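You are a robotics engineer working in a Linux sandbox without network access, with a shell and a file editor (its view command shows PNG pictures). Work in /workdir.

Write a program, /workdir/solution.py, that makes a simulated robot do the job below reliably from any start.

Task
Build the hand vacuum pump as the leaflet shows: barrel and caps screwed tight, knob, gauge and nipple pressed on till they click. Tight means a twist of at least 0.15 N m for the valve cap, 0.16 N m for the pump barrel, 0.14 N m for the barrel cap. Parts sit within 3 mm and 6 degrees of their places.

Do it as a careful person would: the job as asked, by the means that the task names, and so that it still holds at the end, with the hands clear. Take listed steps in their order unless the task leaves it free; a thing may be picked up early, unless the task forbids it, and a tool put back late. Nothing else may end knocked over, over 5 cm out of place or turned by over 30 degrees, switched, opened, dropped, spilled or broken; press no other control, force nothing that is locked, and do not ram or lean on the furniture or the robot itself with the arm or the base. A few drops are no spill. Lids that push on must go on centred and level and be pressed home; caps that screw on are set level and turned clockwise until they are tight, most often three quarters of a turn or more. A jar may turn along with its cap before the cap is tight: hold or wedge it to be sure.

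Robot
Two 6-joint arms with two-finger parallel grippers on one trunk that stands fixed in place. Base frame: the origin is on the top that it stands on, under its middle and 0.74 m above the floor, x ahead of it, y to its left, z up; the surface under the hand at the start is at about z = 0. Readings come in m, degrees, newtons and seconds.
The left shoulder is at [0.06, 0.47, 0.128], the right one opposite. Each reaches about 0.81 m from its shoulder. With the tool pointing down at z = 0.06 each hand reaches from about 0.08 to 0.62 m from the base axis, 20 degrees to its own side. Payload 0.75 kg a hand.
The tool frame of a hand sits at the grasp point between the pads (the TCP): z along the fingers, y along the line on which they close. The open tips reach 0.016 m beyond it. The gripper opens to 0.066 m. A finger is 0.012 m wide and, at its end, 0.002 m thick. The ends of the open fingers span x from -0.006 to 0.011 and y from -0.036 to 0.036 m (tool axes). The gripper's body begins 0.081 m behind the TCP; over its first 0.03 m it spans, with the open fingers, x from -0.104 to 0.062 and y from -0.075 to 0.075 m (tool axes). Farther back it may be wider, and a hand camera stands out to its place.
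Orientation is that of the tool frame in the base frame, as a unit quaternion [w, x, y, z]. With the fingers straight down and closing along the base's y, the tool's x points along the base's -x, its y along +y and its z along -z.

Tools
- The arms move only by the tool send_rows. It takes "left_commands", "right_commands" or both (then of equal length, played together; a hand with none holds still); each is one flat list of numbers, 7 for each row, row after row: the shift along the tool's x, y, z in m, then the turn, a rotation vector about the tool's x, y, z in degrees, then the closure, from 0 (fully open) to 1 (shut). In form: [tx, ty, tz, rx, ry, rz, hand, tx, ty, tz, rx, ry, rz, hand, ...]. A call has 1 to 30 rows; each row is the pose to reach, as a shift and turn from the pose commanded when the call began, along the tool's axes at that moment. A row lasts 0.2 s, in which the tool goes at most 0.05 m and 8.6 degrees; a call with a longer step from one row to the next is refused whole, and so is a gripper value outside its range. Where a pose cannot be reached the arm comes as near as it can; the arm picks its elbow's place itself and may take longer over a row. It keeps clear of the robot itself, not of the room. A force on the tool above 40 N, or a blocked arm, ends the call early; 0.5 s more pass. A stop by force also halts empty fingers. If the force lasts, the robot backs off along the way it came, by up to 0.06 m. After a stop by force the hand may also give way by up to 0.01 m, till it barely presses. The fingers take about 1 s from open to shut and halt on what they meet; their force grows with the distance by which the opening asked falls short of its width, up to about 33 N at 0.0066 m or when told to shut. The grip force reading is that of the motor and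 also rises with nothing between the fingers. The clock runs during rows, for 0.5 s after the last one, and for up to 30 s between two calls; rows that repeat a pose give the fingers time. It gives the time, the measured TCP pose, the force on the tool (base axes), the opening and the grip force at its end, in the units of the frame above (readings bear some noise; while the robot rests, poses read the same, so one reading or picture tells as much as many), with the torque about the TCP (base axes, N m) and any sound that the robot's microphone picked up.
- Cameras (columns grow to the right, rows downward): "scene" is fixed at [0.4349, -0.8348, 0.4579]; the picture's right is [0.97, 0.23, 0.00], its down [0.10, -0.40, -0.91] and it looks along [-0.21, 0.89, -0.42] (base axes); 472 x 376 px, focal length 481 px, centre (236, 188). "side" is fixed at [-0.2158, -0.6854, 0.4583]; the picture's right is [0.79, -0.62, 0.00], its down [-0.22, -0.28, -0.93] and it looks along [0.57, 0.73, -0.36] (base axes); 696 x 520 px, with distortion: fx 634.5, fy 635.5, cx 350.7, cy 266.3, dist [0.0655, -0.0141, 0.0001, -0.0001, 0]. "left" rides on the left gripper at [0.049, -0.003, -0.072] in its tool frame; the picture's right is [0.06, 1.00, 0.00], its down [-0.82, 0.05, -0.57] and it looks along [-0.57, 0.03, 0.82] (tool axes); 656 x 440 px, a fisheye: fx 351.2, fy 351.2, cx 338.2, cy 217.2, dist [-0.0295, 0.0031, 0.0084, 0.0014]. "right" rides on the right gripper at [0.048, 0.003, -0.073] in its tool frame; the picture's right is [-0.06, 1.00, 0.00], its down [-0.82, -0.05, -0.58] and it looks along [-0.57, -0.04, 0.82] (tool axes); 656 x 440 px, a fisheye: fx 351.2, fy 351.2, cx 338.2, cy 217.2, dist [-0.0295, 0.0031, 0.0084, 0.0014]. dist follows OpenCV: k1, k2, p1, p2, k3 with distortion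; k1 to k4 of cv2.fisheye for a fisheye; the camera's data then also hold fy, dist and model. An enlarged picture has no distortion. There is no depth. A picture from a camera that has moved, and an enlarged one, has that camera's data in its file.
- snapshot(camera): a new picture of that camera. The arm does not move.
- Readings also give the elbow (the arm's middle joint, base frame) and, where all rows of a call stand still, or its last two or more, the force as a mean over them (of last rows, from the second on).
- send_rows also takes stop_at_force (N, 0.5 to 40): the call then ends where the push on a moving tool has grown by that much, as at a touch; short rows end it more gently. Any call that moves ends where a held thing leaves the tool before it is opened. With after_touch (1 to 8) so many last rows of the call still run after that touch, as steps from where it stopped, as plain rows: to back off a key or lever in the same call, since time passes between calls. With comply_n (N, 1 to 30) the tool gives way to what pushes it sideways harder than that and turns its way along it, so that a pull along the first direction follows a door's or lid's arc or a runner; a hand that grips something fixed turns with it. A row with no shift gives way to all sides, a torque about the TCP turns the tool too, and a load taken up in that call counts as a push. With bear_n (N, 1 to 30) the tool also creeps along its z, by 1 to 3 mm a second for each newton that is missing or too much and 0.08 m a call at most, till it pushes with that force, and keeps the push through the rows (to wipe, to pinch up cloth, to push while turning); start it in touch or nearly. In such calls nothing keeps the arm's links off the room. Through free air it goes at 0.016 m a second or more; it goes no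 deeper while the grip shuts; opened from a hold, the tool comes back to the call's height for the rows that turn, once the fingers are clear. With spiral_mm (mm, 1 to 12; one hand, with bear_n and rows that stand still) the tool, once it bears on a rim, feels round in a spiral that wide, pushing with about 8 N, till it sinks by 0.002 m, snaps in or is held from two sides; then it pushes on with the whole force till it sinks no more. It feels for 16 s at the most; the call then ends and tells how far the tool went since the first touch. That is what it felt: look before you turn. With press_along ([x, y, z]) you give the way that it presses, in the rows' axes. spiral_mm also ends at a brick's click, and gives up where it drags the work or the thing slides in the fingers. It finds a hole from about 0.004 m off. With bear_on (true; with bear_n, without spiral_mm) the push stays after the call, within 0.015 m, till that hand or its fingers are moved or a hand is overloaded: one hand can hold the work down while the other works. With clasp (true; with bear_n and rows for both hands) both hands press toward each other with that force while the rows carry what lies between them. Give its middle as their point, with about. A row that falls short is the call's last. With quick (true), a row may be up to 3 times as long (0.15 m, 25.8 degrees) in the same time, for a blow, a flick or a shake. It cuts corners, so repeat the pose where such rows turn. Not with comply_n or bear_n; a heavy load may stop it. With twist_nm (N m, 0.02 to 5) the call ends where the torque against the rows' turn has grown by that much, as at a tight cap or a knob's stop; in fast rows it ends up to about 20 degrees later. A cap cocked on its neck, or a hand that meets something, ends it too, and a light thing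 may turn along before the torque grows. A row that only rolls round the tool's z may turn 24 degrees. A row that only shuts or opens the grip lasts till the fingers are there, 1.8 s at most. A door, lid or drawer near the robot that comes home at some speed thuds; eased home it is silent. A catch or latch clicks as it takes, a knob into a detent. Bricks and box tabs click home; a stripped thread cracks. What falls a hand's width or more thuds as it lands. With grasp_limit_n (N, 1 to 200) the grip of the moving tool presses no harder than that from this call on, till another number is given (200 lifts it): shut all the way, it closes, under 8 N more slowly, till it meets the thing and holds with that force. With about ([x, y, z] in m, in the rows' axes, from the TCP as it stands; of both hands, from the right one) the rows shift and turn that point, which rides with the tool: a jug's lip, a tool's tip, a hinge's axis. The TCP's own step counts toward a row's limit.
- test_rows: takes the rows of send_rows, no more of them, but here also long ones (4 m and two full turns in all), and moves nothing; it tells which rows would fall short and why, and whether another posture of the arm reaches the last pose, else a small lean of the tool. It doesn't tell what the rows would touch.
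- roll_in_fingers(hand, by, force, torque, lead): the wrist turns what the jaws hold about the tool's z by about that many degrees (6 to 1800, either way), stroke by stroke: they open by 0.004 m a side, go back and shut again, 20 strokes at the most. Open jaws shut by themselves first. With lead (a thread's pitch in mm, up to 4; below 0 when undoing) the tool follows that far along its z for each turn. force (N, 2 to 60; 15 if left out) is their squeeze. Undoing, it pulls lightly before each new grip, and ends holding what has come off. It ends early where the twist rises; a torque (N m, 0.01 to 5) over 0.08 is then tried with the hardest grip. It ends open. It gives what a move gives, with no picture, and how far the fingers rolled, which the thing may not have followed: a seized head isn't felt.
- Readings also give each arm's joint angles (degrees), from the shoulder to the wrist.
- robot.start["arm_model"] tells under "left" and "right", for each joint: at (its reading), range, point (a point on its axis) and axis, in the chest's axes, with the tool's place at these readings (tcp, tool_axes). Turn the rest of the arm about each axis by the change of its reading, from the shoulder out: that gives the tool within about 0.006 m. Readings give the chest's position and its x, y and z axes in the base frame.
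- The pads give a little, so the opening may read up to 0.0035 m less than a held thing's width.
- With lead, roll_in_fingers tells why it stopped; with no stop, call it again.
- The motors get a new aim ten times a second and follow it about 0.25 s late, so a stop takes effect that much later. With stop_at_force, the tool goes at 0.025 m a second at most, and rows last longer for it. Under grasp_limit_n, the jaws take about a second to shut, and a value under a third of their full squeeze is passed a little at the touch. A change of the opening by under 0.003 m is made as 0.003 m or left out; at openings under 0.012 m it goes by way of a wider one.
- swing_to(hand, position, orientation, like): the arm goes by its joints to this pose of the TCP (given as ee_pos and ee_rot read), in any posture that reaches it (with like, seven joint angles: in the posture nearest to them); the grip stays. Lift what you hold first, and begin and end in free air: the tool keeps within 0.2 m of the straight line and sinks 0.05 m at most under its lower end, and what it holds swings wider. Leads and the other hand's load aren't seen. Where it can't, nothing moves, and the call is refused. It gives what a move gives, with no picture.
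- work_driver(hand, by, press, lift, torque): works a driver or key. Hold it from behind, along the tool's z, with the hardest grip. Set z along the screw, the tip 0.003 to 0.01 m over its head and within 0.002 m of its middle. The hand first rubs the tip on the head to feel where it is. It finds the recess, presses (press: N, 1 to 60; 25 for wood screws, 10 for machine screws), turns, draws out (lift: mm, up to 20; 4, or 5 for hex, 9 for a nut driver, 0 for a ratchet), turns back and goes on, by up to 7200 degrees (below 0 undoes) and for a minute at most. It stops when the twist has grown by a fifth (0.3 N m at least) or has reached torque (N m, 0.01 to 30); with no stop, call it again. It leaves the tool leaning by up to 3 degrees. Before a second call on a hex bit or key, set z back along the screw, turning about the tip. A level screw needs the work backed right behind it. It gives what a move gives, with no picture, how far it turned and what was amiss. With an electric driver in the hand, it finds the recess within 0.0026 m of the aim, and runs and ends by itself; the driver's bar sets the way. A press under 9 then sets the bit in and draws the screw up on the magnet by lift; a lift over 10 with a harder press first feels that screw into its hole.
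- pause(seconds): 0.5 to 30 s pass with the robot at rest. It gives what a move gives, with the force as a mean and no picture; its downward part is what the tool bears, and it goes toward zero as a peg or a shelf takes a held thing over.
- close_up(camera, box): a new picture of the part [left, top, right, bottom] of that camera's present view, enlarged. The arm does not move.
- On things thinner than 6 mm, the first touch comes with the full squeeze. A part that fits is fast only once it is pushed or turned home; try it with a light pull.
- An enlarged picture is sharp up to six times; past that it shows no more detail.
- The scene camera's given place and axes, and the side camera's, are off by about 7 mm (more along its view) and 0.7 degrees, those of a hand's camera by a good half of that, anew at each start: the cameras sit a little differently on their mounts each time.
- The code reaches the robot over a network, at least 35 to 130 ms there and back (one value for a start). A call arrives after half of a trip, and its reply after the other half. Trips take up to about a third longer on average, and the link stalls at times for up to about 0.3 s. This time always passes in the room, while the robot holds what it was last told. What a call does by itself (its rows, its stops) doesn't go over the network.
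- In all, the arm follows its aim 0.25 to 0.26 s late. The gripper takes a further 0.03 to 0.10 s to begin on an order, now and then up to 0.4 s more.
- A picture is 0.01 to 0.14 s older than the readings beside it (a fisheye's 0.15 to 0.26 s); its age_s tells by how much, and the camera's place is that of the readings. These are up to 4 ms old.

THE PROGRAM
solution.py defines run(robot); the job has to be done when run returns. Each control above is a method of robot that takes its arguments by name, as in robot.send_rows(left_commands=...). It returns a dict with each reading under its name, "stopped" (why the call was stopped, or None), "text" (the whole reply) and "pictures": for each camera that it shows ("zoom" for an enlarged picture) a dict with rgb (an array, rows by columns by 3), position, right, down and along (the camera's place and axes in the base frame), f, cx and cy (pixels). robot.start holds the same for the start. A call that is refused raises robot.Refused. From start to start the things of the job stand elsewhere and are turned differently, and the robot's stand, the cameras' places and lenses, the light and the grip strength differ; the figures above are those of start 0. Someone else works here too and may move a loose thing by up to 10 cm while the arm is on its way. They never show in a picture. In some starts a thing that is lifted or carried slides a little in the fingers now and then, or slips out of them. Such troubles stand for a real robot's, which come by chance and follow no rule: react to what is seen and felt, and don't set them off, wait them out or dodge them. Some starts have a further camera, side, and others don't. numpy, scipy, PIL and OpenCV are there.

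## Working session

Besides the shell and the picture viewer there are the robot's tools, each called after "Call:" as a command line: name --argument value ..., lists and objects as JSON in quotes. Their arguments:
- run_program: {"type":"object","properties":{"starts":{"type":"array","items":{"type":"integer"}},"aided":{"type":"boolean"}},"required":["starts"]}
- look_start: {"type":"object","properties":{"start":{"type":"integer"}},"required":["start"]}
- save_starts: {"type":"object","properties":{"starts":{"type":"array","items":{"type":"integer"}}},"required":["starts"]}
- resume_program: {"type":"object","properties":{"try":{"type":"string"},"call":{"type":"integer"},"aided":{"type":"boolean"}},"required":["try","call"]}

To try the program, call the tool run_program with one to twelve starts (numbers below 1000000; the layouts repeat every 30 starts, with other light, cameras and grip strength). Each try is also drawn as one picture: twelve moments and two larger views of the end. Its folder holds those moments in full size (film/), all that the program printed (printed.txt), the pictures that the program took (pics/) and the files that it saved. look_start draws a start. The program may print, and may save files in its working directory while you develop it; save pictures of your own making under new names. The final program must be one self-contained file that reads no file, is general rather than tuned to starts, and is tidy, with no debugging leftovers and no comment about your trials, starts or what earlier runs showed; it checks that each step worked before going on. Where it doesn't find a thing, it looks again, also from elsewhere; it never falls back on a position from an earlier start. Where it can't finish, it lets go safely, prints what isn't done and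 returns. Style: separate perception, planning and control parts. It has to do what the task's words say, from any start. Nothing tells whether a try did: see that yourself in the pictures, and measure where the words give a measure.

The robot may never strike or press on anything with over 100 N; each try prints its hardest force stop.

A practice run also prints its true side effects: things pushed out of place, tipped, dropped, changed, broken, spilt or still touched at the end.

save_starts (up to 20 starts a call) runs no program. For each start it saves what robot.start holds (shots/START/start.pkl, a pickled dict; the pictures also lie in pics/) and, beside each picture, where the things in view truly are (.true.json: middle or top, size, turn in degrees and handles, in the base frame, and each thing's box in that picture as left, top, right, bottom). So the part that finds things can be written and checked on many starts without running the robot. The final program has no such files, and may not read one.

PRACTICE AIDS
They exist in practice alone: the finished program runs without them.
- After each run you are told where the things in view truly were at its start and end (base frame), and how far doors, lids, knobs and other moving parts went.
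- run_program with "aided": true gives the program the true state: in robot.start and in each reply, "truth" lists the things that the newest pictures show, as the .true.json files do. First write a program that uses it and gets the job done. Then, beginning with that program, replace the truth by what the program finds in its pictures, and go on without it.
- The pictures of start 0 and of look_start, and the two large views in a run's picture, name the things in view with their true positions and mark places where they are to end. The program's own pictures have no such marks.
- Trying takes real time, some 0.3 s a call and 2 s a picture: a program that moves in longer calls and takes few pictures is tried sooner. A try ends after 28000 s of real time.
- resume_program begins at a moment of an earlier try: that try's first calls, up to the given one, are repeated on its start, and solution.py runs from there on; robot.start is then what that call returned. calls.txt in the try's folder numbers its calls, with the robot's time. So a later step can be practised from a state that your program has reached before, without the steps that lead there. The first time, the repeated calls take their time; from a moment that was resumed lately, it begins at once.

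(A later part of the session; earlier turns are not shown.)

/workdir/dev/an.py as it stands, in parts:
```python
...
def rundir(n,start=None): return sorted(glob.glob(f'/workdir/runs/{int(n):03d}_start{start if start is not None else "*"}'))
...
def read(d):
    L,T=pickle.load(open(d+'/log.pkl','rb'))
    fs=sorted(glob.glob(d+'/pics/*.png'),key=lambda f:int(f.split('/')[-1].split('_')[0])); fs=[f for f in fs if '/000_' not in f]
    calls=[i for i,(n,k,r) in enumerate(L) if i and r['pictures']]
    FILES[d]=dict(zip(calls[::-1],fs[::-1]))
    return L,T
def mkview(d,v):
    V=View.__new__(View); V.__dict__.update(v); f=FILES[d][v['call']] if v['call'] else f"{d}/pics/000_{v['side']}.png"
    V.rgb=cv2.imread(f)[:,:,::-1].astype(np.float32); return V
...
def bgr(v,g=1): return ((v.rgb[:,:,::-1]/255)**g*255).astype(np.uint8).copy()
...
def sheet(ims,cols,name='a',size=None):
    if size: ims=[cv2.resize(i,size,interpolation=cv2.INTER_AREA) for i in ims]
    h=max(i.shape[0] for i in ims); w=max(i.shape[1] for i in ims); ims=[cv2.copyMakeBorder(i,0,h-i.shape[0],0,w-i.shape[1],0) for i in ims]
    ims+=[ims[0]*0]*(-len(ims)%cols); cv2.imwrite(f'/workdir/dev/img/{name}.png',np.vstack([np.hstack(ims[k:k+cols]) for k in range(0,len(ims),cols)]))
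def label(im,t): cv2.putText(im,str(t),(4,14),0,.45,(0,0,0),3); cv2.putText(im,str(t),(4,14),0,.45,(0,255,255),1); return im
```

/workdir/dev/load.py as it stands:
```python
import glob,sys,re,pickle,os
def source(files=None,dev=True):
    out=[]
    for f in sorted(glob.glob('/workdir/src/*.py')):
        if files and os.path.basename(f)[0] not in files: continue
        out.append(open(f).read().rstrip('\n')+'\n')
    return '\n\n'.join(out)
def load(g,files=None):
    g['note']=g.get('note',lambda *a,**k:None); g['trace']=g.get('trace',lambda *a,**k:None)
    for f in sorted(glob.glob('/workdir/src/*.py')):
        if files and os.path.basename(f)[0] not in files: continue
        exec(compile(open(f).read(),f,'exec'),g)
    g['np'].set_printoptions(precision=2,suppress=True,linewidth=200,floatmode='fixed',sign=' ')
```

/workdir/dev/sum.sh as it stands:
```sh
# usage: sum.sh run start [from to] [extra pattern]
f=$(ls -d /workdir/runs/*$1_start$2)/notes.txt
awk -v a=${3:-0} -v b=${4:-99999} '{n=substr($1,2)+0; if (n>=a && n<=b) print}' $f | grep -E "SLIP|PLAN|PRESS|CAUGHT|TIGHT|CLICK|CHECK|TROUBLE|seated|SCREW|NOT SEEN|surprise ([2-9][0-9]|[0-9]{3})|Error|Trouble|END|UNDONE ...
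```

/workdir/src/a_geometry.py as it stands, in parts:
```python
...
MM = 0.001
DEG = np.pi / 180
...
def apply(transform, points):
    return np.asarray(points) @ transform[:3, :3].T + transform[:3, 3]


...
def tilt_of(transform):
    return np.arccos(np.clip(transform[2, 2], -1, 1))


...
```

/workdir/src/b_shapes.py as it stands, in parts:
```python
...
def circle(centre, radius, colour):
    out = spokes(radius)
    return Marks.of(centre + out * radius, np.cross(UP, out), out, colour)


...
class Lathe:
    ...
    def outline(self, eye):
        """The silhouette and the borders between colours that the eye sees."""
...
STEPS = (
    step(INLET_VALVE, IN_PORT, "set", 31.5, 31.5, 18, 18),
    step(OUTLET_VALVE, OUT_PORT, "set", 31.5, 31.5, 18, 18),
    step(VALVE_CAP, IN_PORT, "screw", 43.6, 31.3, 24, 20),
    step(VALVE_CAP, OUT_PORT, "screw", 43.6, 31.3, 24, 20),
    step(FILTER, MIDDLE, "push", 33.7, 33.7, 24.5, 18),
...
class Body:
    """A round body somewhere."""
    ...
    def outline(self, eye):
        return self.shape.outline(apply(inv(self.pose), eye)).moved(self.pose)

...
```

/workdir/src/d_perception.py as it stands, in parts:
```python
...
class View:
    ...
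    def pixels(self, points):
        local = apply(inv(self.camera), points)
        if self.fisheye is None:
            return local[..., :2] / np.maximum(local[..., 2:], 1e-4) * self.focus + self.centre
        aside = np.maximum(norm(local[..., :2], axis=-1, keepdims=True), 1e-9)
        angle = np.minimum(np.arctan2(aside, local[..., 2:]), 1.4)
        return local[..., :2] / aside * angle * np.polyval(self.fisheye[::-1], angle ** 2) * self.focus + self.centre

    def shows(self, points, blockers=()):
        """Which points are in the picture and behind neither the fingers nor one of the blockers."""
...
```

Call:
run_program --starts '[102,104,107,111]' --aided true

```text
start 102: the program ran to its end; ended at 1590 s after 1038 calls; force stops 0; side effects: none; picture: runs/031_start102/film.png
truly, at the start (base frame, m): pump foot middle [0.329, -0.02, 0.018], turned -6.0 degrees; air filter middle [0.255, 0.175, 0.017], turned -88.0 degrees; inlet valve middle [0.343, 0.178, 0.017], turned -88.0 degrees; outlet valve middle [0.431, 0.181, 0.017], turned -88.0 degrees; piston spring middle [0.27, -0.232, 0.025], turned -90.0 degrees; piston middle [0.446, -0.232, 0.041], turned -90.0 degrees; valve cap middle [0.253, 0.385, 0.015], turned -54.0 degrees; valve cap middle [0.34, 0.274, 0.019], turned -88.0 degrees; pump barrel middle [0.446, -0.328, 0.049], turned -90.0 degrees; barrel cap middle [0.358, -0.328, 0.014], turned -90.0 degrees; pump knob middle [0.358, -0.232, 0.021], turned -90.0 degrees; vacuum gauge middle [0.27, -0.328, 0.019], turned -90.0 degrees; hose nipple middle [0.428, 0.277, 0.021], turned -88.0 degrees; pump valve tray middle [0.353, 0.227, 0.006], turned -88.0 degrees; pump barrel tray middle [0.37, -0.28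, 0.006], turned -90.0 degrees; hand pump leaflet middle [0.632, 0.268, 0.133], turned -91.0 degrees
truly, at the end (base frame, m): pump foot middle [0.329, -0.02, 0.018], turned -6.0 degrees; air filter middle [0.331, -0.001, 0.031], turned -91.0 degrees; inlet valve middle [0.264, 0.009, 0.031], turned -68.0 degrees; outlet valve middle [0.399, -0.005, 0.031], turned -2.0 degrees; piston spring middle [0.331, -0.002, 0.055], turned -88.0 degrees; piston middle [0.331, -0.001, 0.113], turned 0.0 degrees; valve cap middle [0.399, -0.004, 0.034], turned -123.0 degrees; valve cap middle [0.264, 0.01, 0.034], turned -94.0 degrees; pump barrel middle [0.331, -0.001, 0.063], turned -62.0 degrees; barrel cap middle [0.331, -0.001, 0.106], turned -116.0 degrees; pump knob middle [0.331, -0.001, 0.153], turned -79.0 degrees; vacuum gauge middle [0.365, -0.061, 0.039], turned 169.0 degrees; hose nipple middle [0.288, -0.053, 0.042], turned 174.0 degrees; dishcloth middle [0.323, -0.62, 0.018], its own corners [[0.313, -0.533, 0.003], [0.255, -0.656, 0.001], [0.365, -0.716, 0.001], [0.408, -0.506, 0.001]], 29% lying open; pump barrel tray middle [0.37, -0.28, 0.006], turned -90.0 degrees; pump valve tray middle [0.353, 0.226, 0.006], turned -88.0 degrees

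start 104: the program ran to its end; ended at 430 s after 316 calls; force stops 0; side effects: none; picture: runs/031_start104/film.png
truly, at the start (base frame, m): pump foot middle [0.348, 0.085, 0.018], turned 87.0 degrees; air filter middle [0.25, 0.265, 0.017], turned -89.0 degrees; inlet valve middle [0.338, 0.266, 0.017], turned -89.0 degrees; outlet valve middle [0.426, 0.267, 0.017], turned -89.0 degrees; piston spring middle [0.27, -0.132, 0.025], turned -90.0 degrees; piston middle [0.446, -0.132, 0.041], turned -90.0 degrees; valve cap middle [0.283, 0.498, 0.015], turned 25.0 degrees; valve cap middle [0.337, 0.362, 0.019], turned -89.0 degrees; pump barrel middle [0.446, -0.228, 0.049], turned -90.0 degrees; barrel cap middle [0.358, -0.228, 0.014], turned -90.0 degrees; pump knob middle [0.358, -0.132, 0.021], turned -90.0 degrees; vacuum gauge middle [0.27, -0.228, 0.019], turned -90.0 degrees; hose nipple middle [0.425, 0.363, 0.021], turned -89.0 degrees; dishcloth middle [0.322, -0.521, 0.018], its own corners [[0.313, -0.433, 0.003], [0.255, -0.556, 0.001], [0.365, -0.616, 0.001], [0.408, -0.407, 0.001]], 29% lying open; pump valve tray middle [0.35, 0.314, 0.006], turned -89.0 degrees; pump barrel tray middle [0.37, -0.18, 0.006], turned -90.0 degrees
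truly, at the end (base frame, m): pump foot middle [0.348, 0.085, 0.018], turned 86.0 degrees; air filter middle [0.25, 0.265, 0.017], turned -89.0 degrees; inlet valve middle [0.32, 0.018, 0.031], turned 35.0 degrees; outlet valve middle [0.329, 0.155, 0.031], turned -139.0 degrees; piston spring middle [0.27, -0.132, 0.025], turned -90.0 degrees; piston middle [0.446, -0.132, 0.041], turned -90.0 degrees; valve cap middle [0.294, 0.261, 0.02], turned 26.0 degrees; valve cap middle [0.32, 0.019, 0.034], turned -118.0 degrees; pump barrel middle [0.446, -0.228, 0.049], turned -90.0 degrees; barrel cap middle [0.358, -0.228, 0.014], turned -90.0 degrees; pump knob middle [0.358, -0.132, 0.021], turned -90.0 degrees; vacuum gauge middle [0.27, -0.228, 0.019], turned -90.0 degrees; hose nipple middle [0.425, 0.363, 0.021], turned -89.0 degrees; dishcloth middle [0.322, -0.521, 0.018], its own corners [[0.313, -0.433, 0.003], [0.255, -0.556, 0.001], [0.365, -0.616, 0.001], [0.408, -0.407, 0.001]], 29% lying open; pump valve tray middle [0.35, 0.314, 0.006], turned -89.0 degrees; pump barrel tray middle [0.37, -0.18, 0.006], turned -90.0 degrees
Stopped, since no arm can stand the valve cap up.  Not done: valve cap, air filter, piston spring, pump barrel, piston, barrel cap, pump knob, hose nipple, vacuum gauge.

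start 107: the program ran to its end; ended at 1142 s after 725 calls; force stops 0; side effects: none; picture: runs/031_start107/film.png
truly, at the start (base frame, m): pump foot middle [0.38, -0.007, 0.018], turned 106.0 degrees; air filter middle [0.217, 0.191, 0.017], turned -90.0 degrees; inlet valve middle [0.305, 0.191, 0.017], turned -90.0 degrees; outlet valve middle [0.393, 0.191, 0.017], turned -90.0 degrees; piston spring middle [0.22, -0.232, 0.025], turned -90.0 degrees; piston middle [0.396, -0.232, 0.041], turned -90.0 degrees; valve cap middle [0.194, 0.281, 0.019], turned 143.0 degrees; valve cap middle [0.305, 0.287, 0.019], turned -90.0 degrees; pump barrel middle [0.396, -0.328, 0.049], turned -90.0 degrees; barrel cap middle [0.308, -0.328, 0.014], turned -90.0 degrees; pump knob middle [0.308, -0.232, 0.021], turned -90.0 degrees; vacuum gauge middle [0.22, -0.328, 0.019], turned -90.0 degrees; hose nipple middle [0.393, 0.287, 0.021], turned -90.0 degrees; pump valve tray middle [0.317, 0.239, 0.006], turned -90.0 degrees; pump barrel tray middle [0.32, -0.28, 0.006], turned -90.0 degrees; hand pump leaflet middle [0.577, 0.26, 0.133], turned -90.0 degrees
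truly, at the end (base frame, m): pump foot middle [0.379, -0.007, 0.018], turned 106.0 degrees; air filter middle [0.362, -0.012, 0.031], turned -59.0 degrees; inlet valve middle [0.376, -0.079, 0.031], turned -71.0 degrees; outlet valve middle [0.339, 0.052, 0.031], turned -107.0 degrees; piston spring middle [0.361, -0.012, 0.055], turned -123.0 degrees; piston middle [0.361, -0.012, 0.113], turned -84.0 degrees; valve cap middle [0.338, 0.052, 0.034], turned 172.0 degrees; valve cap middle [0.376, -0.078, 0.034], turned -91.0 degrees; pump barrel middle [0.361, -0.012, 0.063], turned -62.0 degrees; barrel cap middle [0.361, -0.012, 0.106], turned -116.0 degrees; pump knob middle [0.361, -0.012, 0.153], turned -87.0 degrees; vacuum gauge middle [0.22, -0.328, 0.019], turned -90.0 degrees; hose nipple middle [0.383, -0.105, 0.029], turned -74.0 degrees; dishcloth middle [0.273, -0.62, 0.018], its own corners [[0.263, -0.533, 0.003], [0.205, -0.656, 0.001], [0.315, -0.716, 0.001], [0.358, -0.506, 0.001]], 29% lying open; pump barrel tray middle [0.32, -0.28, 0.006], turned -90.0 degrees; pump valve tray middle [0.317, 0.239, 0.006], turned -90.0 degrees
Stopped, since no arm can stand the hose nipple up.  Not done: hose nipple, vacuum gauge.

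start 111: the program ran to its end; ended at 586 s after 441 calls; force stops 0; side effects: none; picture: runs/031_start111/film.png
truly, at the start (base frame, m): pump foot middle [0.335, -0.102, 0.018], turned 2.0 degrees; air filter middle [0.268, 0.088, 0.017], turned -90.0 degrees; inlet valve middle [0.356, 0.088, 0.017], turned -90.0 degrees; outlet valve middle [0.444, 0.088, 0.017], turned -90.0 degrees; piston spring middle [0.27, -0.332, 0.025], turned -90.0 degrees; piston middle [0.446, -0.332, 0.041], turned -90.0 degrees; valve cap middle [0.268, 0.184, 0.019], turned -90.0 degrees; valve cap middle [0.356, 0.184, 0.019], turned -90.0 degrees; pump barrel middle [0.446, -0.428, 0.049], turned -90.0 degrees; barrel cap middle [0.358, -0.428, 0.014], turned -90.0 degrees; pump knob middle [0.358, -0.332, 0.021], turned -90.0 degrees; vacuum gauge middle [0.27, -0.428, 0.019], turned -90.0 degrees; hose nipple middle [0.444, 0.184, 0.021], turned -90.0 degrees; pump valve tray middle [0.368, 0.136, 0.006], turned -90.0 degrees; hand pump leaflet middle [0.627, 0.16, 0.133], turned -90.0 degrees; pump barrel tray middle [0.37, -0.38, 0.006], turned -90.0 degrees
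truly, at the end (base frame, m): pump foot middle [0.335, -0.101, 0.018], turned 2.0 degrees; air filter middle [0.268, 0.088, 0.017], turned -90.0 degrees; inlet valve middle [0.266, -0.081, 0.031], turned -127.0 degrees; outlet valve middle [0.403, -0.081, 0.038], turned 129.0 degrees; piston spring middle [0.27, -0.332, 0.025], turned -90.0 degrees; piston middle [0.446, -0.332, 0.041], turned -90.0 degrees; valve cap middle [0.414, 0.192, 0.02], turned -36.0 degrees; valve cap middle [0.266, -0.081, 0.034], turned -143.0 degrees; pump barrel middle [0.446, -0.428, 0.049], turned -90.0 degrees; barrel cap middle [0.358, -0.428, 0.014], turned -90.0 degrees; pump knob middle [0.358, -0.332, 0.021], turned -90.0 degrees; vacuum gauge middle [0.27, -0.428, 0.019], turned -90.0 degrees; hose nipple middle [0.444, 0.184, 0.021], turned -90.0 degrees; pump barrel tray middle [0.37, -0.38, 0.006], turned -90.0 degrees; dishcloth middle [0.322, -0.721, 0.018], its own corners [[0.313, -0.633, 0.003], [0.255, -0.756, 0.001], [0.365, -0.816, 0.001], [0.408, -0.607, 0.001]], 29% lying open; pump valve tray middle [0.368, 0.136, 0.006], turned -90.0 degrees
Stopped, since no arm can stand the valve cap up.  Not done: valve cap, air filter, piston spring, pump barrel, piston, barrel cap, pump knob, hose nipple, vacuum gauge.
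```

```bash
cd /workdir; for s in 104 111 107; do echo "== $s"; W=170 sh dev/sum.sh 031 $s 0 99999 "stray|confirm" | awk '/SLIP/{p=1} p' | grep -vE "TIGHT|SCREW|CHECK|seated" | head -${N:-34}; done
```

```text
== 104
[130] SLIP inlet valve 5 11 [332.66 137.93 54.18]
[132] TROUBLE slipped (emulated)
[140] stray inlet valve match 0.89 [336.79 107.80 30.52] [-0.00 0.00 1.00] False TRUE inlet valve [3.00 -4.00 -0.00] z 18 tilt 0
[142] stray inlet valve match 0.66 [336.28 108.29 31.62] [0.58 -0.81 0.13] False TRUE inlet valve [2.00 -4.00 1.00] z 18 tilt 0
[144] stray inlet valve match 0.80 [340.55 102.77 33.79] [-0.48 0.63 0.62] False TRUE inlet valve [7.00 -9.00 3.00] z 18 tilt 0
[144] PLAN inlet valve left cost 1.2 pitch -15 take -103 give 10
[149] confirm inlet valve match 0.97 [-0.72 -0.30 0.76] [336.07 107.50 18.13] tilt 0.1 TRUE inlet valve [2.00 -5.00 0.00] z 18 tilt 0
[153] confirm inlet valve match 0.96 [-0.20 -0.14 -0.12] [335.88 107.34 18.01] tilt 0.1 TRUE inlet valve [2.00 -5.00 0.00] z 18 tilt 0
[178] PLAN outlet valve left cost 0.1 pitch 0 take -29 give -80
[183] confirm outlet valve match 0.91 [1.96 -1.08 -1.14] [431.47 261.76 2.86] tilt 0.1 TRUE outlet valve [5.00 -5.00 -1.00] z 4 tilt 0
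[187] confirm outlet valve match 0.92 [0.12 -0.14 0.07] [431.57 261.62 2.93] tilt 0.1 TRUE outlet valve [6.00 -5.00 -1.00] z 4 tilt 0
[212] PLAN valve cap left cost 0.1 pitch 0 take -21 give -20
[217] confirm valve cap match 0.90 [0.60 -1.13 -0.92] [343.82 358.03 3.08] tilt 0.1 TRUE valve cap [7.00 -4.00 -1.00] z 4 tilt 0
[221] confirm valve cap match 0.88 [0.26 0.20 0.29] [344.05 358.25 3.37] tilt 0.1 TRUE valve cap [7.00 -4.00 -1.00] z 4 tilt 0
[286] PLAN valve cap left cost 0.0 pitch 0 take 7 give -80
[291] confirm valve cap match 0.91 [1.30 -1.14 -4.30] [291.16 495.78 -0.30] tilt 0.1 TRUE valve cap [8.00 -2.00 -1.00] z 0 tilt 0
[295] confirm valve cap match 0.91 [0.14 0.00 0.08] [291.29 495.77 -0.22] tilt 0.1 TRUE valve cap [8.00 -2.00 -1.00] z 0 tilt 0
[301] SLIP valve cap 12 14 [327.16 181.97 73.65]
[303] TROUBLE slipped (emulated)
[311] stray valve cap match 0.89 [298.00 259.40 18.15] [-0.42 0.91 0.00] False TRUE valve cap [4.00 -2.00 -2.00] z -1 tilt 90
[313] stray valve cap match 0.75 [298.39 256.80 19.77] [0.02 -0.71 0.71] False TRUE valve cap [4.00 -4.00 -0.00] z -1 tilt 90
[315] stray valve cap match 0.54 [294.92 260.57 24.63] [0.86 0.44 0.24] False TRUE valve cap [1.00 -0.00 5.00] z -1 tilt 90
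[315] TROUBLE no arm can stand the valve cap up
[315] TROUBLE no arm can stand the valve cap up
[315] TROUBLE no arm can stand the valve cap up
[315] TROUBLE no arm can stand the valve cap up
[315] TROUBLE no arm can stand the valve cap up
[316] END real 465 s, cpu 61 s, sim 430.3
== 111
[424] SLIP valve cap 13 44 [339.00 161.27 43.15]
[426] TROUBLE slipped (emulated)
[434] stray valve cap match 0.69 [416.87 198.33 17.90] [-0.00 -0.00 1.00] False TRUE valve cap [3.00 6.00 -2.00] z -3 tilt 90
[436] stray valve cap match 0.80 [419.39 197.90 19.60] [0.41 0.90 0.17] False TRUE valve cap [5.00 6.00 -0.00] z -3 tilt 90
[438] stray valve cap match 0.66 [415.63 199.14 16.00] [-0.89 0.46 -0.00] False TRUE valve cap [2.00 7.00 -4.00] z -3 tilt 90
[440] stray valve cap match 0.59 [415.15 199.42 16.22] [-0.86 0.51 -0.00] False TRUE valve cap [1.00 7.00 -4.00] z -3 tilt 90
[440] TROUBLE no arm can stand the valve cap up
[440] TROUBLE no arm can stand the valve cap up
[440] TROUBLE no arm can stand the valve cap up
[440] TROUBLE no arm can stand the valve cap up
[440] TROUBLE no arm can stand the valve cap up
[441] END real 623 s, cpu 77 s, sim 586.2
== 107
[166] SLIP valve cap 2 27 [311.86 261.03 34.49]
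[168] TROUBLE slipped (emulated)
[176] stray valve cap match 0.91 [312.70 259.99 17.19] [-0.00 0.00 1.00] False TRUE valve cap [3.00 -1.00 -2.00] z 4 tilt 0
[178] stray valve cap match 0.64 [308.76 264.21 26.97] [-0.50 0.50 0.71] False TRUE valve cap [-1.00 3.00 8.00] z 4 tilt 0
[180] stray valve cap match 0.37 [313.38 258.21 19.46] [-0.86 -0.51 -0.00] False TRUE valve cap [3.00 -3.00 0.00] z 4 tilt 0
[182] stray valve cap match 0.78 [201.31 285.19 44.80] [0.00 -0.00 1.00] False TRUE valve cap [7.00 4.00 26.00] z 4 tilt 0
[184] stray valve cap match 0.63 [309.65 264.48 21.93] [-0.57 0.65 0.50] False TRUE valve cap [-0.00 3.00 3.00] z 4 tilt 0
[184] PLAN valve cap left cost 1.1 pitch 22 take -80 give -60
[189] confirm valve cap match 0.93 [-0.54 0.06 1.72] [312.15 260.05 4.21] tilt 0.0 TRUE valve cap [2.00 -1.00 -0.00] z 4 tilt 0
[193] confirm valve cap match 0.93 [-0.07 0.00 0.03] [312.09 260.06 4.24] tilt 0.0 TRUE valve cap [2.00 -1.00 -0.00] z 4 tilt 0
[256] PLAN valve cap left cost 0.2 pitch 8 take -145 give -76
[262] confirm valve cap match 0.88 [1.03 -0.51 -0.01] [195.37 280.17 3.99] tilt 0.1 TRUE valve cap [1.00 -1.00 -0.00] z 4 tilt 0
[266] confirm valve cap match 0.89 [0.01 0.03 0.37] [195.39 280.21 4.36] tilt 0.1 TRUE valve cap [1.00 -1.00 0.00] z 4 tilt 0
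[333] PLAN air filter left cost 0.2 pitch 8 take -59 give -28
[338] confirm air filter match 0.66 [-10.55 4.38 0.41] [218.86 190.27 4.41] tilt 0.0 TRUE air filter [2.00 -1.00 1.00] z 4 tilt 0
[342] confirm air filter match 0.74 [-0.11 -0.14 0.21] [218.75 190.13 4.63] tilt 0.0 TRUE air filter [2.00 -1.00 1.00] z 4 tilt 0
[365] PRESS air filter right 0.0 16.558934870081316
[390] PLAN piston spring right cost 0.1 pitch 0 take 55 give 17
[395] confirm piston spring match 0.75 [-2.22 5.72 -3.23] [223.44 -231.47 0.77] tilt 0.2 TRUE piston spring [3.00 0.00 -4.00] z 4 tilt 0
[399] confirm piston spring match 0.73 [-0.05 -0.01 0.64] [223.35 -231.52 1.40] tilt 0.2 TRUE piston spring [3.00 0.00 -3.00] z 4 tilt 0
[406] SLIP piston spring 11 11 [362.04 -13.03 82.61]
[408] TROUBLE slipped (emulated)
[413] PLAN pump barrel right cost 0.1 pitch 8 take 22 give 57
[418] confirm pump barrel match 0.88 [0.25 6.30 -0.78] [399.92 -328.39 3.22] tilt 0.6 TRUE pump barrel [4.00 -1.00 -1.00] z 4 tilt 0
[422] confirm pump barrel match 0.87 [0.30 0.00 -0.29] [399.81 -328.57 2.92] tilt 0.5 TRUE pump barrel [3.00 -1.00 -1.00] z 4 tilt 0
[491] PLAN piston right cost 0.2 pitch 8 take 34 give 47
[496] confirm piston match 0.90 [-3.12 4.76 0.10] [398.05 -232.53 4.10] tilt 0.1 TRUE piston [2.00 -1.00 -0.00] z 4 tilt 0
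[500] confirm piston match 0.90 [0.09 -0.02 0.06] [398.20 -232.56 4.16] tilt 0.1 TRUE piston [2.00 -1.00 -0.00] z 4 tilt 0
[538] PLAN barrel cap right cost 0.3 pitch 8 take 28 give 67
[543] confirm barrel cap match 0.91 [-1.26 4.70 0.77] [311.40 -328.49 4.77] tilt 0.1 TRUE barrel cap [3.00 -1.00 1.00] z 4 tilt 0
[547] confirm barrel cap match 0.92 [-0.26 -0.08 -0.01] [311.13 -328.58 4.76] tilt 0.1 TRUE barrel cap [3.00 -1.00 1.00] z 4 tilt 0
[555] foot right support 0.67 n 600 miss [0.26 -0.48 -1.21] [-0.59 -0.51 0.00] surprise 20
[624] PLAN pump knob right cost 0.3 pitch 15 take 33 give 37
[629] confirm pump knob match 0.96 [-4.07 4.62 0.72] [310.09 -232.57 4.72] tilt 0.2 TRUE pump knob [2.00 -1.00 1.00] z 4 tilt 0
```

```bash
cd /workdir; W=150 sh dev/sum.sh 031 102 0 99999 | grep -vE "TIGHT|SCREW" | head -70
```

```text
[82] PLAN inlet valve left cost 0.1 pitch 0 take -46 give -26
[109] seated inlet valve 17.7 rest 18.0 attempt 0 force 4
[115] CHECK inlet valve match 0.96 [0.07 -0.64 -0.21] tilt 0.0 TRUE inlet valve [4.00 1.00 -0.00] z 18 tilt 0
[115] PLAN outlet valve left cost 0.2 pitch 8 take -38 give -74
[130] SLIP outlet valve 9 9 [402.62 2.41 71.60]
[132] TROUBLE slipped (emulated)
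[139] CHECK outlet valve match 0.00 [-0.54 2.46 2.33] tilt 0.0 TRUE outlet valve [-6.00 52.00 7.00] z 15 tilt 90
[146] CHECK outlet valve match 0.00 [-1.18 -0.86 -0.59] tilt 0.0 TRUE outlet valve [-7.00 49.00 5.00] z 15 tilt 90
[152] CHECK outlet valve match 0.00 [-0.86 -0.87 -1.38] tilt 0.0 TRUE outlet valve [-7.00 49.00 4.00] z 15 tilt 90
[158] CHECK outlet valve match 0.09 [-0.78 -3.17 11.29] tilt 0.0 TRUE outlet valve [-7.00 47.00 16.00] z 15 tilt 90
[167] PLAN outlet valve left cost 4.1 pitch -28 take 156 release [345.67 191.50 11.53] tilt 90
[201] PLAN outlet valve left cost 2.0 pitch -28 take 80 release [345.67 191.50 11.53] tilt 90
[233] PLAN outlet valve left cost 1.1 pitch -36 take 80 release [341.86 175.90 5.39] tilt 13
[269] PLAN outlet valve left cost 0.4 pitch 15 take -46 give -104
[296] seated outlet valve 17.9 rest 18.0 attempt 0 force 4
[302] CHECK outlet valve match 0.91 [0.18 -0.36 -0.03] tilt 0.0 TRUE outlet valve [4.00 2.00 0.00] z 18 tilt 0
[302] PLAN valve cap left cost 0.0 pitch 0 take -35 give -26
[307] TROUBLE the valve cap wasn't where it had been
[321] PLAN valve cap left cost 0.1 pitch 8 take -38 give -26
[350] seated valve cap 24.0 rest 24.0 attempt 0 force 4
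[356] CHECK valve cap match 0.91 [0.49 -0.60 -0.18] tilt 0.2 TRUE valve cap [4.00 0.00 -0.00] z 24 tilt 0
[393] CHECK valve cap match 0.87 [0.01 1.01 -1.48] tilt 0.1 TRUE valve cap [4.00 2.00 -1.00] z 20 tilt 0
[393] PLAN valve cap left cost 0.2 pitch 8 take -23 give -74
[421] seated valve cap 24.3 rest 24.0 attempt 0 force 4
[427] CHECK valve cap match 0.92 [0.25 -0.54 -0.01] tilt 0.2 TRUE valve cap [5.00 1.00 -0.00] z 24 tilt 0
[481] CHECK valve cap match 0.89 [0.14 0.38 -0.41] tilt 0.2 TRUE valve cap [4.00 2.00 0.00] z 20 tilt 0
[481] PLAN air filter left cost 0.1 pitch 0 take -56 give -60
[508] seated air filter 24.0 rest 24.5 attempt 0 force 4
[514] CHECK air filter match 0.98 [0.04 -0.04 -0.01] tilt 0.0 TRUE air filter [4.00 2.00 1.00] z 24 tilt 0
[514] PRESS air filter left 0.0 -99.63486397662639
[537] CHECK air filter match 0.92 [0.23 -0.58 2.70] tilt 0.0 TRUE air filter [4.00 1.00 3.00] z 18 tilt 0
[542] CHECK air filter match 0.98 [0.07 -0.23 0.00] tilt 0.0 TRUE air filter [4.00 1.00 0.00] z 18 tilt 0
[542] PLAN piston spring right cost 0.2 pitch 0 take 49 give 50
[573] seated piston spring 26.9 rest 34.0 attempt 0 force 4
[579] CHECK piston spring match 0.94 [-1.20 -1.82 2.91] tilt 0.3 TRUE piston spring [3.00 1.00 2.00] z 34 tilt 0
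[579] PLAN pump barrel right cost 0.2 pitch 8 take 20 give 50
[615] seated pump barrel 22.0 rest 24.0 attempt 0 force 4
[621] CHECK pump barrel match 0.78 [0.07 1.29 -1.16] tilt 0.5 TRUE pump barrel [4.00 3.00 -1.00] z 24 tilt 0
[658] CHECK pump barrel match 0.86 [0.28 -0.49 -1.01] tilt 0.4 TRUE pump barrel [4.00 1.00 -1.00] z 18 tilt 0
[658] PLAN piston right cost 0.3 pitch 8 take 32 give 50
[675] SLIP piston 3 12 [415.94 -168.09 59.63]
[677] TROUBLE slipped (emulated)
[685] PLAN piston right cost 2.4 pitch -45 take -41 release [281.96 -254.24 23.31] tilt 102
[690] TROUBLE the piston wasn't where it had been
[698] PLAN piston right cost 2.0 pitch -28 take 41 release [456.42 -360.46 23.31] tilt 102
[703] TROUBLE the piston wasn't where it had been
[709] PLAN piston right cost 2.0 pitch -20 take 34 release [281.96 -254.24 23.31] tilt 102
[714] TROUBLE the piston wasn't where it had been
[737] PLAN piston right cost 2.8 pitch 15 take 67 release [311.63 -218.89 23.31] tilt 102
[775] PLAN piston right cost 1.7 pitch 40 take 1 release [270.44 -209.73 8.64] tilt 17
[811] PLAN piston right cost 0.5 pitch 15 take 51 give 10
[846] seated piston 75.6 rest 76.0 attempt 0 force 8
[852] CHECK piston match 0.77 [-0.43 0.11 0.32] tilt 0.1 TRUE piston [3.00 2.00 0.00] z 76 tilt 1
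[852] PLAN barrel cap right cost 0.4 pitch 8 take 26 give 50
[883] seated barrel cap 102.2 rest 102.3 attempt 0 force 4
[889] CHECK barrel cap match 0.76 [-0.15 0.46 -0.48] tilt 0.1 TRUE piston [3.00 3.00 -1.00] z 76 tilt 1
[929] CHECK barrel cap match 0.77 [-0.00 -0.41 0.20] tilt 0.0 TRUE barrel cap [4.00 1.00 0.00] z 96 tilt 0
[929] PLAN pump knob right cost 0.4 pitch 8 take 39 give 50
[957] seated pump knob 136.8 rest 138.5 attempt 0 force 4
[962] CLICK pump knob True
[965] PLAN hose nipple left cost 1.3 pitch -25 take -67 give -166
[993] seated hose nipple 24.7 rest 25.0 attempt 0 force 4
[996] CLICK hose nipple True
[999] PLAN vacuum gauge right cost 1.1 pitch -25 take 34 give -67
[1030] seated vacuum gauge 27.1 rest 25.0 attempt 0 force 4
[1034] CLICK vacuum gauge True
[1038] END real 1704 s, cpu 217 s, sim 1590.2
```

```bash
cd /workdir; W=170 sh dev/sum.sh 031 107 690 99999 "stray|confirm" | head -12;  W=170 sh dev/sum.sh 031 102 675 775 "stray|confirm|in hand|gripped" | grep -v PLAN; python3 - <<'EOF'
import pickle
L,T=pickle.load(open('/workdir/runs/031_start104/log.pkl','rb'))
for n,k,r in L[::-1]:
    if r.get('truth'): print(r['truth'][0]); break
EOF
```

```text
[695] confirm hose nipple match 0.87 [2.28 0.95 1.17] [229.60 -238.77 4.38] tilt 0.1 TRUE hose nipple [2.00 -1.00 1.00] z 4 tilt 0
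[699] confirm hose nipple match 0.89 [0.02 -0.04 0.18] [229.62 -238.84 4.56] tilt 0.1 TRUE hose nipple [2.00 -1.00 1.00] z 4 tilt 0
[706] SLIP hose nipple 7 12 [356.68 -113.78 65.27]
[708] TROUBLE slipped (emulated)
[716] stray hose nipple match 0.88 [387.90 -103.38 27.58] [0.96 0.28 -0.00] False TRUE hose nipple [5.00 2.00 -1.00] z 15 tilt 90
[718] stray hose nipple match 0.70 [367.78 -115.18 36.94] [-0.82 -0.43 0.37] False TRUE hose nipple [-15.00 -10.00 8.00] z 15 tilt 90
[720] stray hose nipple match 0.68 [382.62 -109.32 34.48] [0.32 -0.43 0.85] False TRUE hose nipple [-0.00 -4.00 5.00] z 15 tilt 90
[722] stray hose nipple match 0.63 [371.48 -108.28 27.74] [-0.96 -0.28 0.00] False TRUE hose nipple [-12.00 -3.00 -1.00] z 15 tilt 90
[724] stray hose nipple match 0.54 [369.48 -120.65 42.85] [-0.19 -0.68 0.71] False TRUE hose nipple [-14.00 -16.00 14.00] z 15 tilt 90
[724] TROUBLE no arm can stand the hose nipple up
[724] TROUBLE no arm can stand the hose nipple up
[724] TROUBLE no arm can stand the hose nipple up
[675] SLIP piston 3 12 [415.94 -168.09 59.63]
[677] TROUBLE slipped (emulated)
[685] stray piston match 0.88 [339.81 -315.74 55.52] [0.26 -0.23 -0.94] False TRUE barrel cap [-18.00 12.00 42.00] z 4 tilt 0
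[690] confirm piston match 0.07 [-15.18 -4.83 2.82] [315.24 -312.30 92.84] tilt 160.0 TRUE barrel cap [-33.00 8.00 44.00] z 4 tilt 0
[690] TROUBLE the piston wasn't where it had been
[696] stray piston match 0.51 [355.75 -327.66 39.21] [-0.34 -0.03 0.94] False TRUE barrel cap [-2.00 0.00 25.00] z 4 tilt 0
[698] stray piston match 0.79 [337.35 -325.17 84.70] [0.26 0.22 -0.94] False TRUE barrel cap [-21.00 3.00 71.00] z 4 tilt 0
[703] confirm piston match 0.03 [17.99 13.85 -0.08] [345.77 -319.49 119.10] tilt 160.0 TRUE barrel cap [-3.00 16.00 71.00] z 4 tilt 0
[703] TROUBLE the piston wasn't where it had been
[709] stray piston match 0.87 [317.28 -342.31 70.08] [0.45 0.30 -0.84] False TRUE barrel cap [-41.00 -14.00 56.00] z 4 tilt 0
[714] confirm piston match 0.14 [-11.32 18.19 -6.29] [289.44 -335.29 94.59] tilt 147.0 TRUE vacuum gauge [37.00 2.00 45.00] z 4 tilt 0
[714] TROUBLE the piston wasn't where it had been
[720] stray piston match 0.56 [348.90 -324.98 50.13] [0.45 0.28 -0.85] False TRUE barrel cap [-9.00 3.00 36.00] z 4 tilt 0
[728] stray piston match 0.54 [347.71 -330.09 46.33] [0.26 -0.23 -0.94] False TRUE barrel cap [-10.00 -2.00 32.00] z 4 tilt 0
[730] stray piston match 0.23 [92.81 -556.47 12.59] [-0.74 -0.64 -0.21] False TRUE vacuum gauge [-177.00 -228.00 -6.00] z 4 tilt 0
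[735] stray piston match 0.71 [302.71 -111.42 9.78] [-0.37 -0.87 -0.32] False TRUE piston [6.00 4.00 -2.00] z -14 tilt 102
[737] stray piston match 0.50 [326.18 -13.31 150.15] [0.24 0.24 -0.94] False TRUE pump barrel [-5.00 -12.00 87.00] z 18 tilt 0
[742] confirm piston match 0.62 [0.14 0.36 -2.32] [316.33 -79.02 19.21] tilt 108.5 TRUE piston [5.00 4.00 -4.00] z -14 tilt 102
[746] confirm piston match 0.68 [0.48 0.86 -0.25] [316.81 -78.15 18.97] tilt 108.4 TRUE piston [6.00 5.00 -5.00] z -14 tilt 102
[752] gripped piston 10.9
[759] in hand piston match 0.68 [1.66 0.11 1.44] [-0.56 0.04]
[773] stray piston match 0.81 [273.10 -217.35 12.88] [-0.98 -0.02 -0.20] False TRUE piston [4.00 3.00 -2.00] z -11 tilt 102
[775] stray piston match 0.74 [355.33 -323.23 38.60] [-0.36 0.24 0.90] False TRUE barrel cap [-3.00 5.00 25.00] z 4 tilt 0
{'name': 'pump foot', 'centre': [0.348, 0.085, 0.018], 'size': [0.196, 0.118, 0.036], 'yaw': 86.0, 'tilt': 0, 'foot_top_z': [0.0, 0.036]}
```

```bash
cd /workdir; cat runs/031_*/notes.txt | grep -A1 "other guess" | grep -v "^--" | awk '/other guess/{g=g" "$4"/"$6; next} /in hand|CHECK/{ if (g!="") print substr($0,1,90), "|", g} {g=""}' | sed -E 's/ +/ /g; s/\[ /[/g' | grep -v "match 0.0"
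```

```text
[564] in hand piston spring match 0.69 [1.34 0.16 -0.59] [-0.10 0.11] | 0.72/0.69 0.53/0.69
[569] in hand piston spring match 0.75 [-1.33 0.51 -1.90] [-0.19 0.12] | 0.75/0.68
[601] in hand pump barrel match 0.74 [1.00 1.14 0.16] [0.37 -1.00] | 0.75/0.74 0.29/0.74
[759] in hand piston match 0.68 [1.66 0.11 1.44] [-0.56 0.04] | 0.69/0.68 0.30/0.68
[538] CHECK piston match 0.66 [-0.03 -0.03 -0.22] tilt 0.1 TRUE piston [1.00 -1.00 -1.00] | 0.72/0.66 0.23/0.66 0.40/0.66 0.40/0.66 0.39/0.66
[558] in hand barrel cap match 0.74 [-0.07 0.33 0.22] [0.06 0.05] | 0.75/0.74 0.15/0.74
[136] in hand outlet valve match 0.87 [0.14 -0.00 -16.87] [0.54 9.58] | 0.68/0.73 0.87/0.73
[152] CHECK outlet valve match 0.33 [-0.55 -2.20 17.37] tilt 0.1 TRUE outlet valve [3.00 | 0.27/0.25 0.33/0.25
[159] CHECK outlet valve match 0.29 [-1.24 1.70 2.84] tilt 0.0 TRUE outlet valve [2.00 | 0.35/0.29 0.35/0.29
[165] CHECK outlet valve match 0.46 [-0.30 0.87 -0.92] tilt 0.1 TRUE outlet valve [3.00 | 0.39/0.46 0.39/0.46
[171] CHECK outlet valve match 0.57 [-0.86 1.98 2.74] tilt 0.1 TRUE outlet valve [2.00 | 0.57/0.46 0.61/0.57
[315] in hand valve cap match 0.65 [3.70 0.02 -1.78] [-0.00 -0.06] | 0.08/0.65 0.09/0.65
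[325] in hand valve cap match 0.51 [9.47 0.28 -4.46] [-0.05 -0.01] | 0.56/0.51 -0.00/0.51
```

```bash
cd /workdir; f=runs/031_start111/notes.txt; awk '{n=substr($1,2)+0; if (n>=112 && n<=176) print}' $f | grep -v "other guess" | sed -E 's/ +/ /g; s/\[ /[/g' | cut -c1-150; echo; awk '{n=substr($1,2)+0; if (n>=295 && n<=425) print}' $f | grep -vE "other guess|glide|foot|press" | sed -E 's/ +/ /g; s/\[ /[/g' | cut -c1-130 | head -40
```

```text
[113] stray outlet valve match 0.92 [428.05 154.01 17.18] [0.00 0.00 1.00] False TRUE outlet valve [2.00 3.00 0.00] z 4 tilt 0
[115] stray outlet valve match 0.77 [431.22 152.19 21.85] [0.74 -0.41 -0.53] False TRUE outlet valve [5.00 1.00 5.00] z 4 tilt 0
[115] PLAN outlet valve left cost 1.2 pitch -25 take -101 give 103
[117] move left [424.32 134.19 74.97] az -101 [-1.62 -1.27 2.55]
[120] confirm outlet valve match 0.97 [0.29 0.27 0.99] [428.34 154.27 5.02] tilt 0.0 TRUE outlet valve [2.00 3.00 1.00] z 4 tilt 0
[121] glide left [-1.50 -0.91 -2.63] [0.13 0.41 -0.17] z 55.2 F [11.10 -12.60 -0.70] 
[124] confirm outlet valve match 0.97 [0.21 0.04 -0.43] [428.55 154.32 4.59] tilt 0.0 TRUE outlet valve [3.00 3.00 1.00] z 4 tilt 0
[125] glide left [0.73 -0.37 -0.30] [-0.04 0.25 -0.10] z 50.1 F [9.90 -11.90 -1.30] 
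[126] glide left [-0.36 -0.24 -0.43] [0.09 -0.07 -0.16] z 43.7 F [11.00 -12.70 -2.40] 
[127] glide left [-0.90 0.68 -1.32] [0.10 0.06 -0.01] z 38.2 F [4.60 -5.60 1.90] 
[128] gripped outlet valve 13.3
[129] glide left [0.01 0.16 -0.77] [0.14 0.18 0.22] z 64.8 F [0.10 -0.10 -5.90] 
[131] move left [402.50 -57.36 100.18] az 103 [0.39 1.18 1.75]
[133] foot left support 0.50 n 600 miss [-0.06 -0.41 0.35] [0.05 0.12 0.12] surprise 1
[136] in hand outlet valve match 0.87 [0.14 -0.00 -16.87] [0.54 9.58]
[137] glide left [-7.48 10.10 -8.95] [0.60 0.30 -0.03] z 82.7 F [-3.90 6.10 -0.40] 
[139] foot left support 0.53 n 600 miss [0.25 -0.02 0.07] [0.33 0.41 0.05] surprise 5
[140] in hand outlet valve match 0.84 [0.36 0.02 -1.37] [0.02 0.03]
[141] glide left [-5.61 9.12 -4.81] [0.30 0.14 -0.14] z 76.7 F [-2.80 3.20 1.70] 
[142] glide left [-4.86 8.48 -4.41] [0.55 0.11 0.03] z 70.1 F [-1.80 2.50 2.90] 
[143] glide left [-3.85 6.87 -1.93] [0.32 -0.00 0.01] z 65.5 F [-2.40 2.30 2.70] 
[143] lowered outlet valve 14.1 rest 18.0
[144] press 4 z 64.6 [-3.04 5.57] F [-2.00 2.70 9.20] w 13.3 False
[144] seated outlet valve 13.2 rest 18.0 attempt 0 force 4
[145] glide left [0.42 0.54 -0.63] [0.18 -0.14 0.03] z 64.5 F [1.10 -0.70 -3.20] 
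[147] glide left [1.36 -1.53 4.42] [-0.51 -0.76 0.19] z 102.1 F [6.90 -10.80 -1.20] 
[149] foot left support 0.53 n 600 miss [-0.26 0.23 -0.11] [0.09 0.20 -0.02] surprise 1
[152] CHECK outlet valve match 0.33 [-0.55 -2.20 17.37] tilt 0.1 TRUE outlet valve [3.00 6.00 11.00] z 24 tilt 61
[153] move left [280.00 450.00 260.00] az -0 [-2.12 1.97 -0.71]
[154] move right [383.37 -99.00 141.15] az 49 [3.02 -4.74 -1.22]
[156] foot right support 0.53 n 600 miss [0.10 -0.44 0.75] [-0.15 0.26 -0.20] surprise 3
[159] CHECK outlet valve match 0.29 [-1.24 1.70 2.84] tilt 0.0 TRUE outlet valve [2.00 10.00 -4.00] z 24 tilt 61
[160] move right [406.37 -72.62 141.15] az 129 [1.66 -0.08 -6.68]
[162] foot right support 0.60 n 600 miss [-0.22 -0.58 -0.57] [0.28 0.30 0.04] surprise 5
[165] CHECK outlet valve match 0.46 [-0.30 0.87 -0.92] tilt 0.1 TRUE outlet valve [3.00 9.00 -8.00] z 24 tilt 61
[166] move right [406.37 -72.62 141.15] az -31 [1.67 -1.27 -1.22]
[168] foot right support 0.57 n 600 miss [0.86 -0.27 -0.70] [-0.29 -0.34 0.20] surprise 7
[171] CHECK outlet valve match 0.57 [-0.86 1.98 2.74] tilt 0.1 TRUE outlet valve [2.00 10.00 -4.00] z 24 tilt 61
[171] PLAN valve cap left cost 0.3 pitch 8 take -44 give -69
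[173] move right [280.00 -450.00 260.00] az -0 [-3.01 1.32 0.25]
[174] move left [342.56 195.88 79.93] az -44 [-1.27 4.00 0.51]

[297] CAUGHT valve cap 41.0 rim 31.3 attempt 3 force 8
[301] in hand valve cap match 0.75 [4.94 0.18 0.19] [0.00 -0.04]
[305] lowered valve cap 40.3 rest 24.0
[309] CAUGHT valve cap 37.1 rim 31.3 attempt 4 force 8
[315] in hand valve cap match 0.65 [3.70 0.02 -1.78] [-0.00 -0.06]
[317] lowered valve cap 38.7 rest 24.0
[319] CAUGHT valve cap 37.5 rim 31.3 attempt 5 force 8
[325] in hand valve cap match 0.51 [9.47 0.28 -4.46] [-0.05 -0.01]
[330] lowered valve cap 28.8 rest 24.0
[332] seated valve cap 22.9 rest 24.0 attempt 6 force 4
[340] CHECK valve cap match 0.05 [-0.20 -0.45 -0.19] tilt 0.0 TRUE outlet valve [3.00 9.00 1.00] z 23 tilt 50
[341] move left [280.00 450.00 260.00] az -0 [-3.81 1.28 -1.13]
[342] move right [383.50 -98.37 148.70] az 49 [2.30 -2.45 0.63]
[348] CHECK valve cap match 0.02 [4.80 0.85 2.02] tilt 0.1 TRUE outlet valve [8.00 10.00 3.00] z 23 tilt 50
[349] move right [406.48 -71.98 148.70] az 129 [1.99 0.46 -4.66]
[354] CHECK valve cap match 0.07 [-3.79 -4.21 -5.97] tilt 0.1 TRUE outlet valve [-0.00 5.00 -5.00] z 23 tilt 50
[355] move right [406.48 -71.98 148.70] az -31 [0.84 -1.08 -1.55]
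[360] CHECK valve cap match 0.03 [2.39 -4.53 4.99] tilt 0.1 TRUE outlet valve [6.00 5.00 6.00] z 23 tilt 50
[361] move right [314.52 -177.47 120.00] az 49 [0.85 0.87 -0.06]
[365] stray valve cap match 0.74 [378.71 -4.90 12.29] [0.00 0.00 -1.00] False TRUE valve cap [6.00 5.00 -3.00] z 0 tilt 180
[367] stray valve cap match 0.38 [376.24 -10.23 16.39] [-0.42 -0.91 0.00] False TRUE valve cap [3.00 -0.00 1.00] z 0 tilt 180
[367] PLAN valve cap left cost 3.4 pitch -36 take 100 release [345.53 176.52 25.45] tilt 104
[369] move right [280.00 -450.00 260.00] az -0 [-0.98 -0.33 -2.69]
[370] move left [372.68 29.31 58.63] az 100 [0.85 2.36 1.53]
[373] confirm valve cap match 0.63 [-0.77 -3.97 -7.74] [377.94 -8.87 19.24] tilt 179.9 TRUE valve cap [5.00 1.00 -10.00] z 0 tilt 
[377] confirm valve cap match 0.67 [0.13 -0.41 -0.43] [378.06 -9.27 18.82] tilt 179.9 TRUE valve cap [5.00 1.00 -11.00] z 0 tilt 1
[384] gripped valve cap 29.9
[386] move left [343.01 162.24 58.39] az 80 [-0.78 -2.89 -2.07]
[389] in hand valve cap match 0.89 [-3.28 0.01 -7.21] [0.08 0.04]
[397] move left [247.52 276.81 120.00] az -46 [-1.57 1.78 1.30]
[402] stray valve cap match 0.93 [349.78 184.53 19.64] [0.15 0.99 0.01] False TRUE valve cap [4.00 5.00 -0.00] z 4 tilt 90
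[404] stray valve cap match 0.54 [341.37 187.00 25.56] [-0.35 0.40 0.85] False TRUE valve cap [-5.00 7.00 6.00] z 4 tilt 90
[406] stray valve cap match 0.93 [349.82 184.46 19.67] [0.15 0.99 0.01] False TRUE valve cap [4.00 4.00 -0.00] z 4 tilt 90
[408] stray valve cap match 0.84 [347.91 182.45 21.38] [-0.58 -0.59 0.56] False TRUE valve cap [2.00 2.00 1.00] z 4 tilt 90
[408] PLAN valve cap left cost 1.0 pitch -36 take 82 release [352.64 95.73 7.62] tilt 13
[410] move left [355.56 223.25 68.21] az 82 [0.26 -2.74 -1.84]
[413] confirm valve cap match 0.82 [-0.94 -2.92 -1.91] [346.66 167.08 17.62] tilt 89.5 TRUE valve cap [3.00 2.00 -2.00] z 4 tilt 9
[417] confirm valve cap match 0.80 [0.31 -0.19 -0.97] [346.97 166.89 16.65] tilt 89.6 TRUE valve cap [3.00 1.00 -3.00] z 4 tilt 90
[422] gripped valve cap 30.8
[424] SLIP valve cap 13 44 [339.00 161.27 43.15]
```

```bash
cd /workdir/dev; cat > w1.py <<'EOF'
from an import *
d=rundir(sys.argv[1],sys.argv[2])[0]; L,T=read(d); calls=[int(a) for a in sys.argv[3:]]; ims=[]
for kind,i,k in T:
    if kind=='examine' and i in calls:
        v=mkview(d,k['view']); part=[s.part for s in STEPS if abs(s.part.shape.radius-k['radius'])<1e-6 and abs(s.part.shape.height-k['height'])<1e-6][0]
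        im=bgr(v,0.8); b=Body(part.shape,k['pose']); m=b.outline(v.eye); m=m[v.shows(m.points)]
        for p in v.pixels(m.points): cv2.circle(im,tuple(np.round(p).astype(int).tolist()),2,(0,255,0),-1)
        im=cv2.resize(im,(330,330),interpolation=cv2.INTER_AREA); ims.append(label(im,'%d %.2f %.2f'%(i,*k['match'])))
        print(i,k['match'],(k['pose']-k['guess'])[:3,3]/MM,'tilt',tilt_of(k['pose'])/DEG, 'eye', apply(inv(k['pose']),v.eye)/MM)
sheet(ims,min(4,len(ims)))
for i in calls:
    for t in L[i][2].get('truth',[]) or []:
        if t['name']==part.name: print(i,t)
EOF
python3 w1.py 31 111 134 135 136 140
```

```text
134 [np.float64(0.7275386601184416), np.float64(0.7131635264718521)] [ 0.13  0.19  0.46] tilt 0.4078941499868404 eye [ -8.96  -0.12 115.52]
135 [np.float64(0.6831380809578513), np.float64(0.727854228885989)] [ 0.16  0.23 -0.81] tilt 0.47635802001014177 eye [ -8.83  -0.24 122.79]
136 [np.float64(0.6938843852512302), np.float64(0.8741206790921856)] [ 0.07  0.21 -4.87] tilt 9.421288102115636 eye [-30.90   0.92 129.50]
140 [np.float64(0.8370393902533028), np.float64(0.8463646555046791)] [-0.11  0.36 -1.37] tilt 0.5949054672218986 eye [-31.34   0.92 131.06]
134 {'name': 'inlet valve', 'centre': [0.266, -0.082, 0.031], 'size': [0.015, 0.015, 0.026], 'yaw': -127.0, 'tilt': 0, 'foot_top_z': [0.018, 0.044]}
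135 {'name': 'inlet valve', 'centre': [0.266, -0.082, 0.031], 'size': [0.015, 0.015, 0.026], 'yaw': -127.0, 'tilt': 0, 'foot_top_z': [0.018, 0.044]}
136 {'name': 'inlet valve', 'centre': [0.266, -0.082, 0.031], 'size': [0.015, 0.015, 0.026], 'yaw': -127.0, 'tilt': 0, 'foot_top_z': [0.018, 0.044]}
140 {'name': 'inlet valve', 'centre': [0.266, -0.082, 0.031], 'size': [0.015, 0.015, 0.026], 'yaw': -127.0, 'tilt': 0, 'foot_top_z': [0.018, 0.044]}
```

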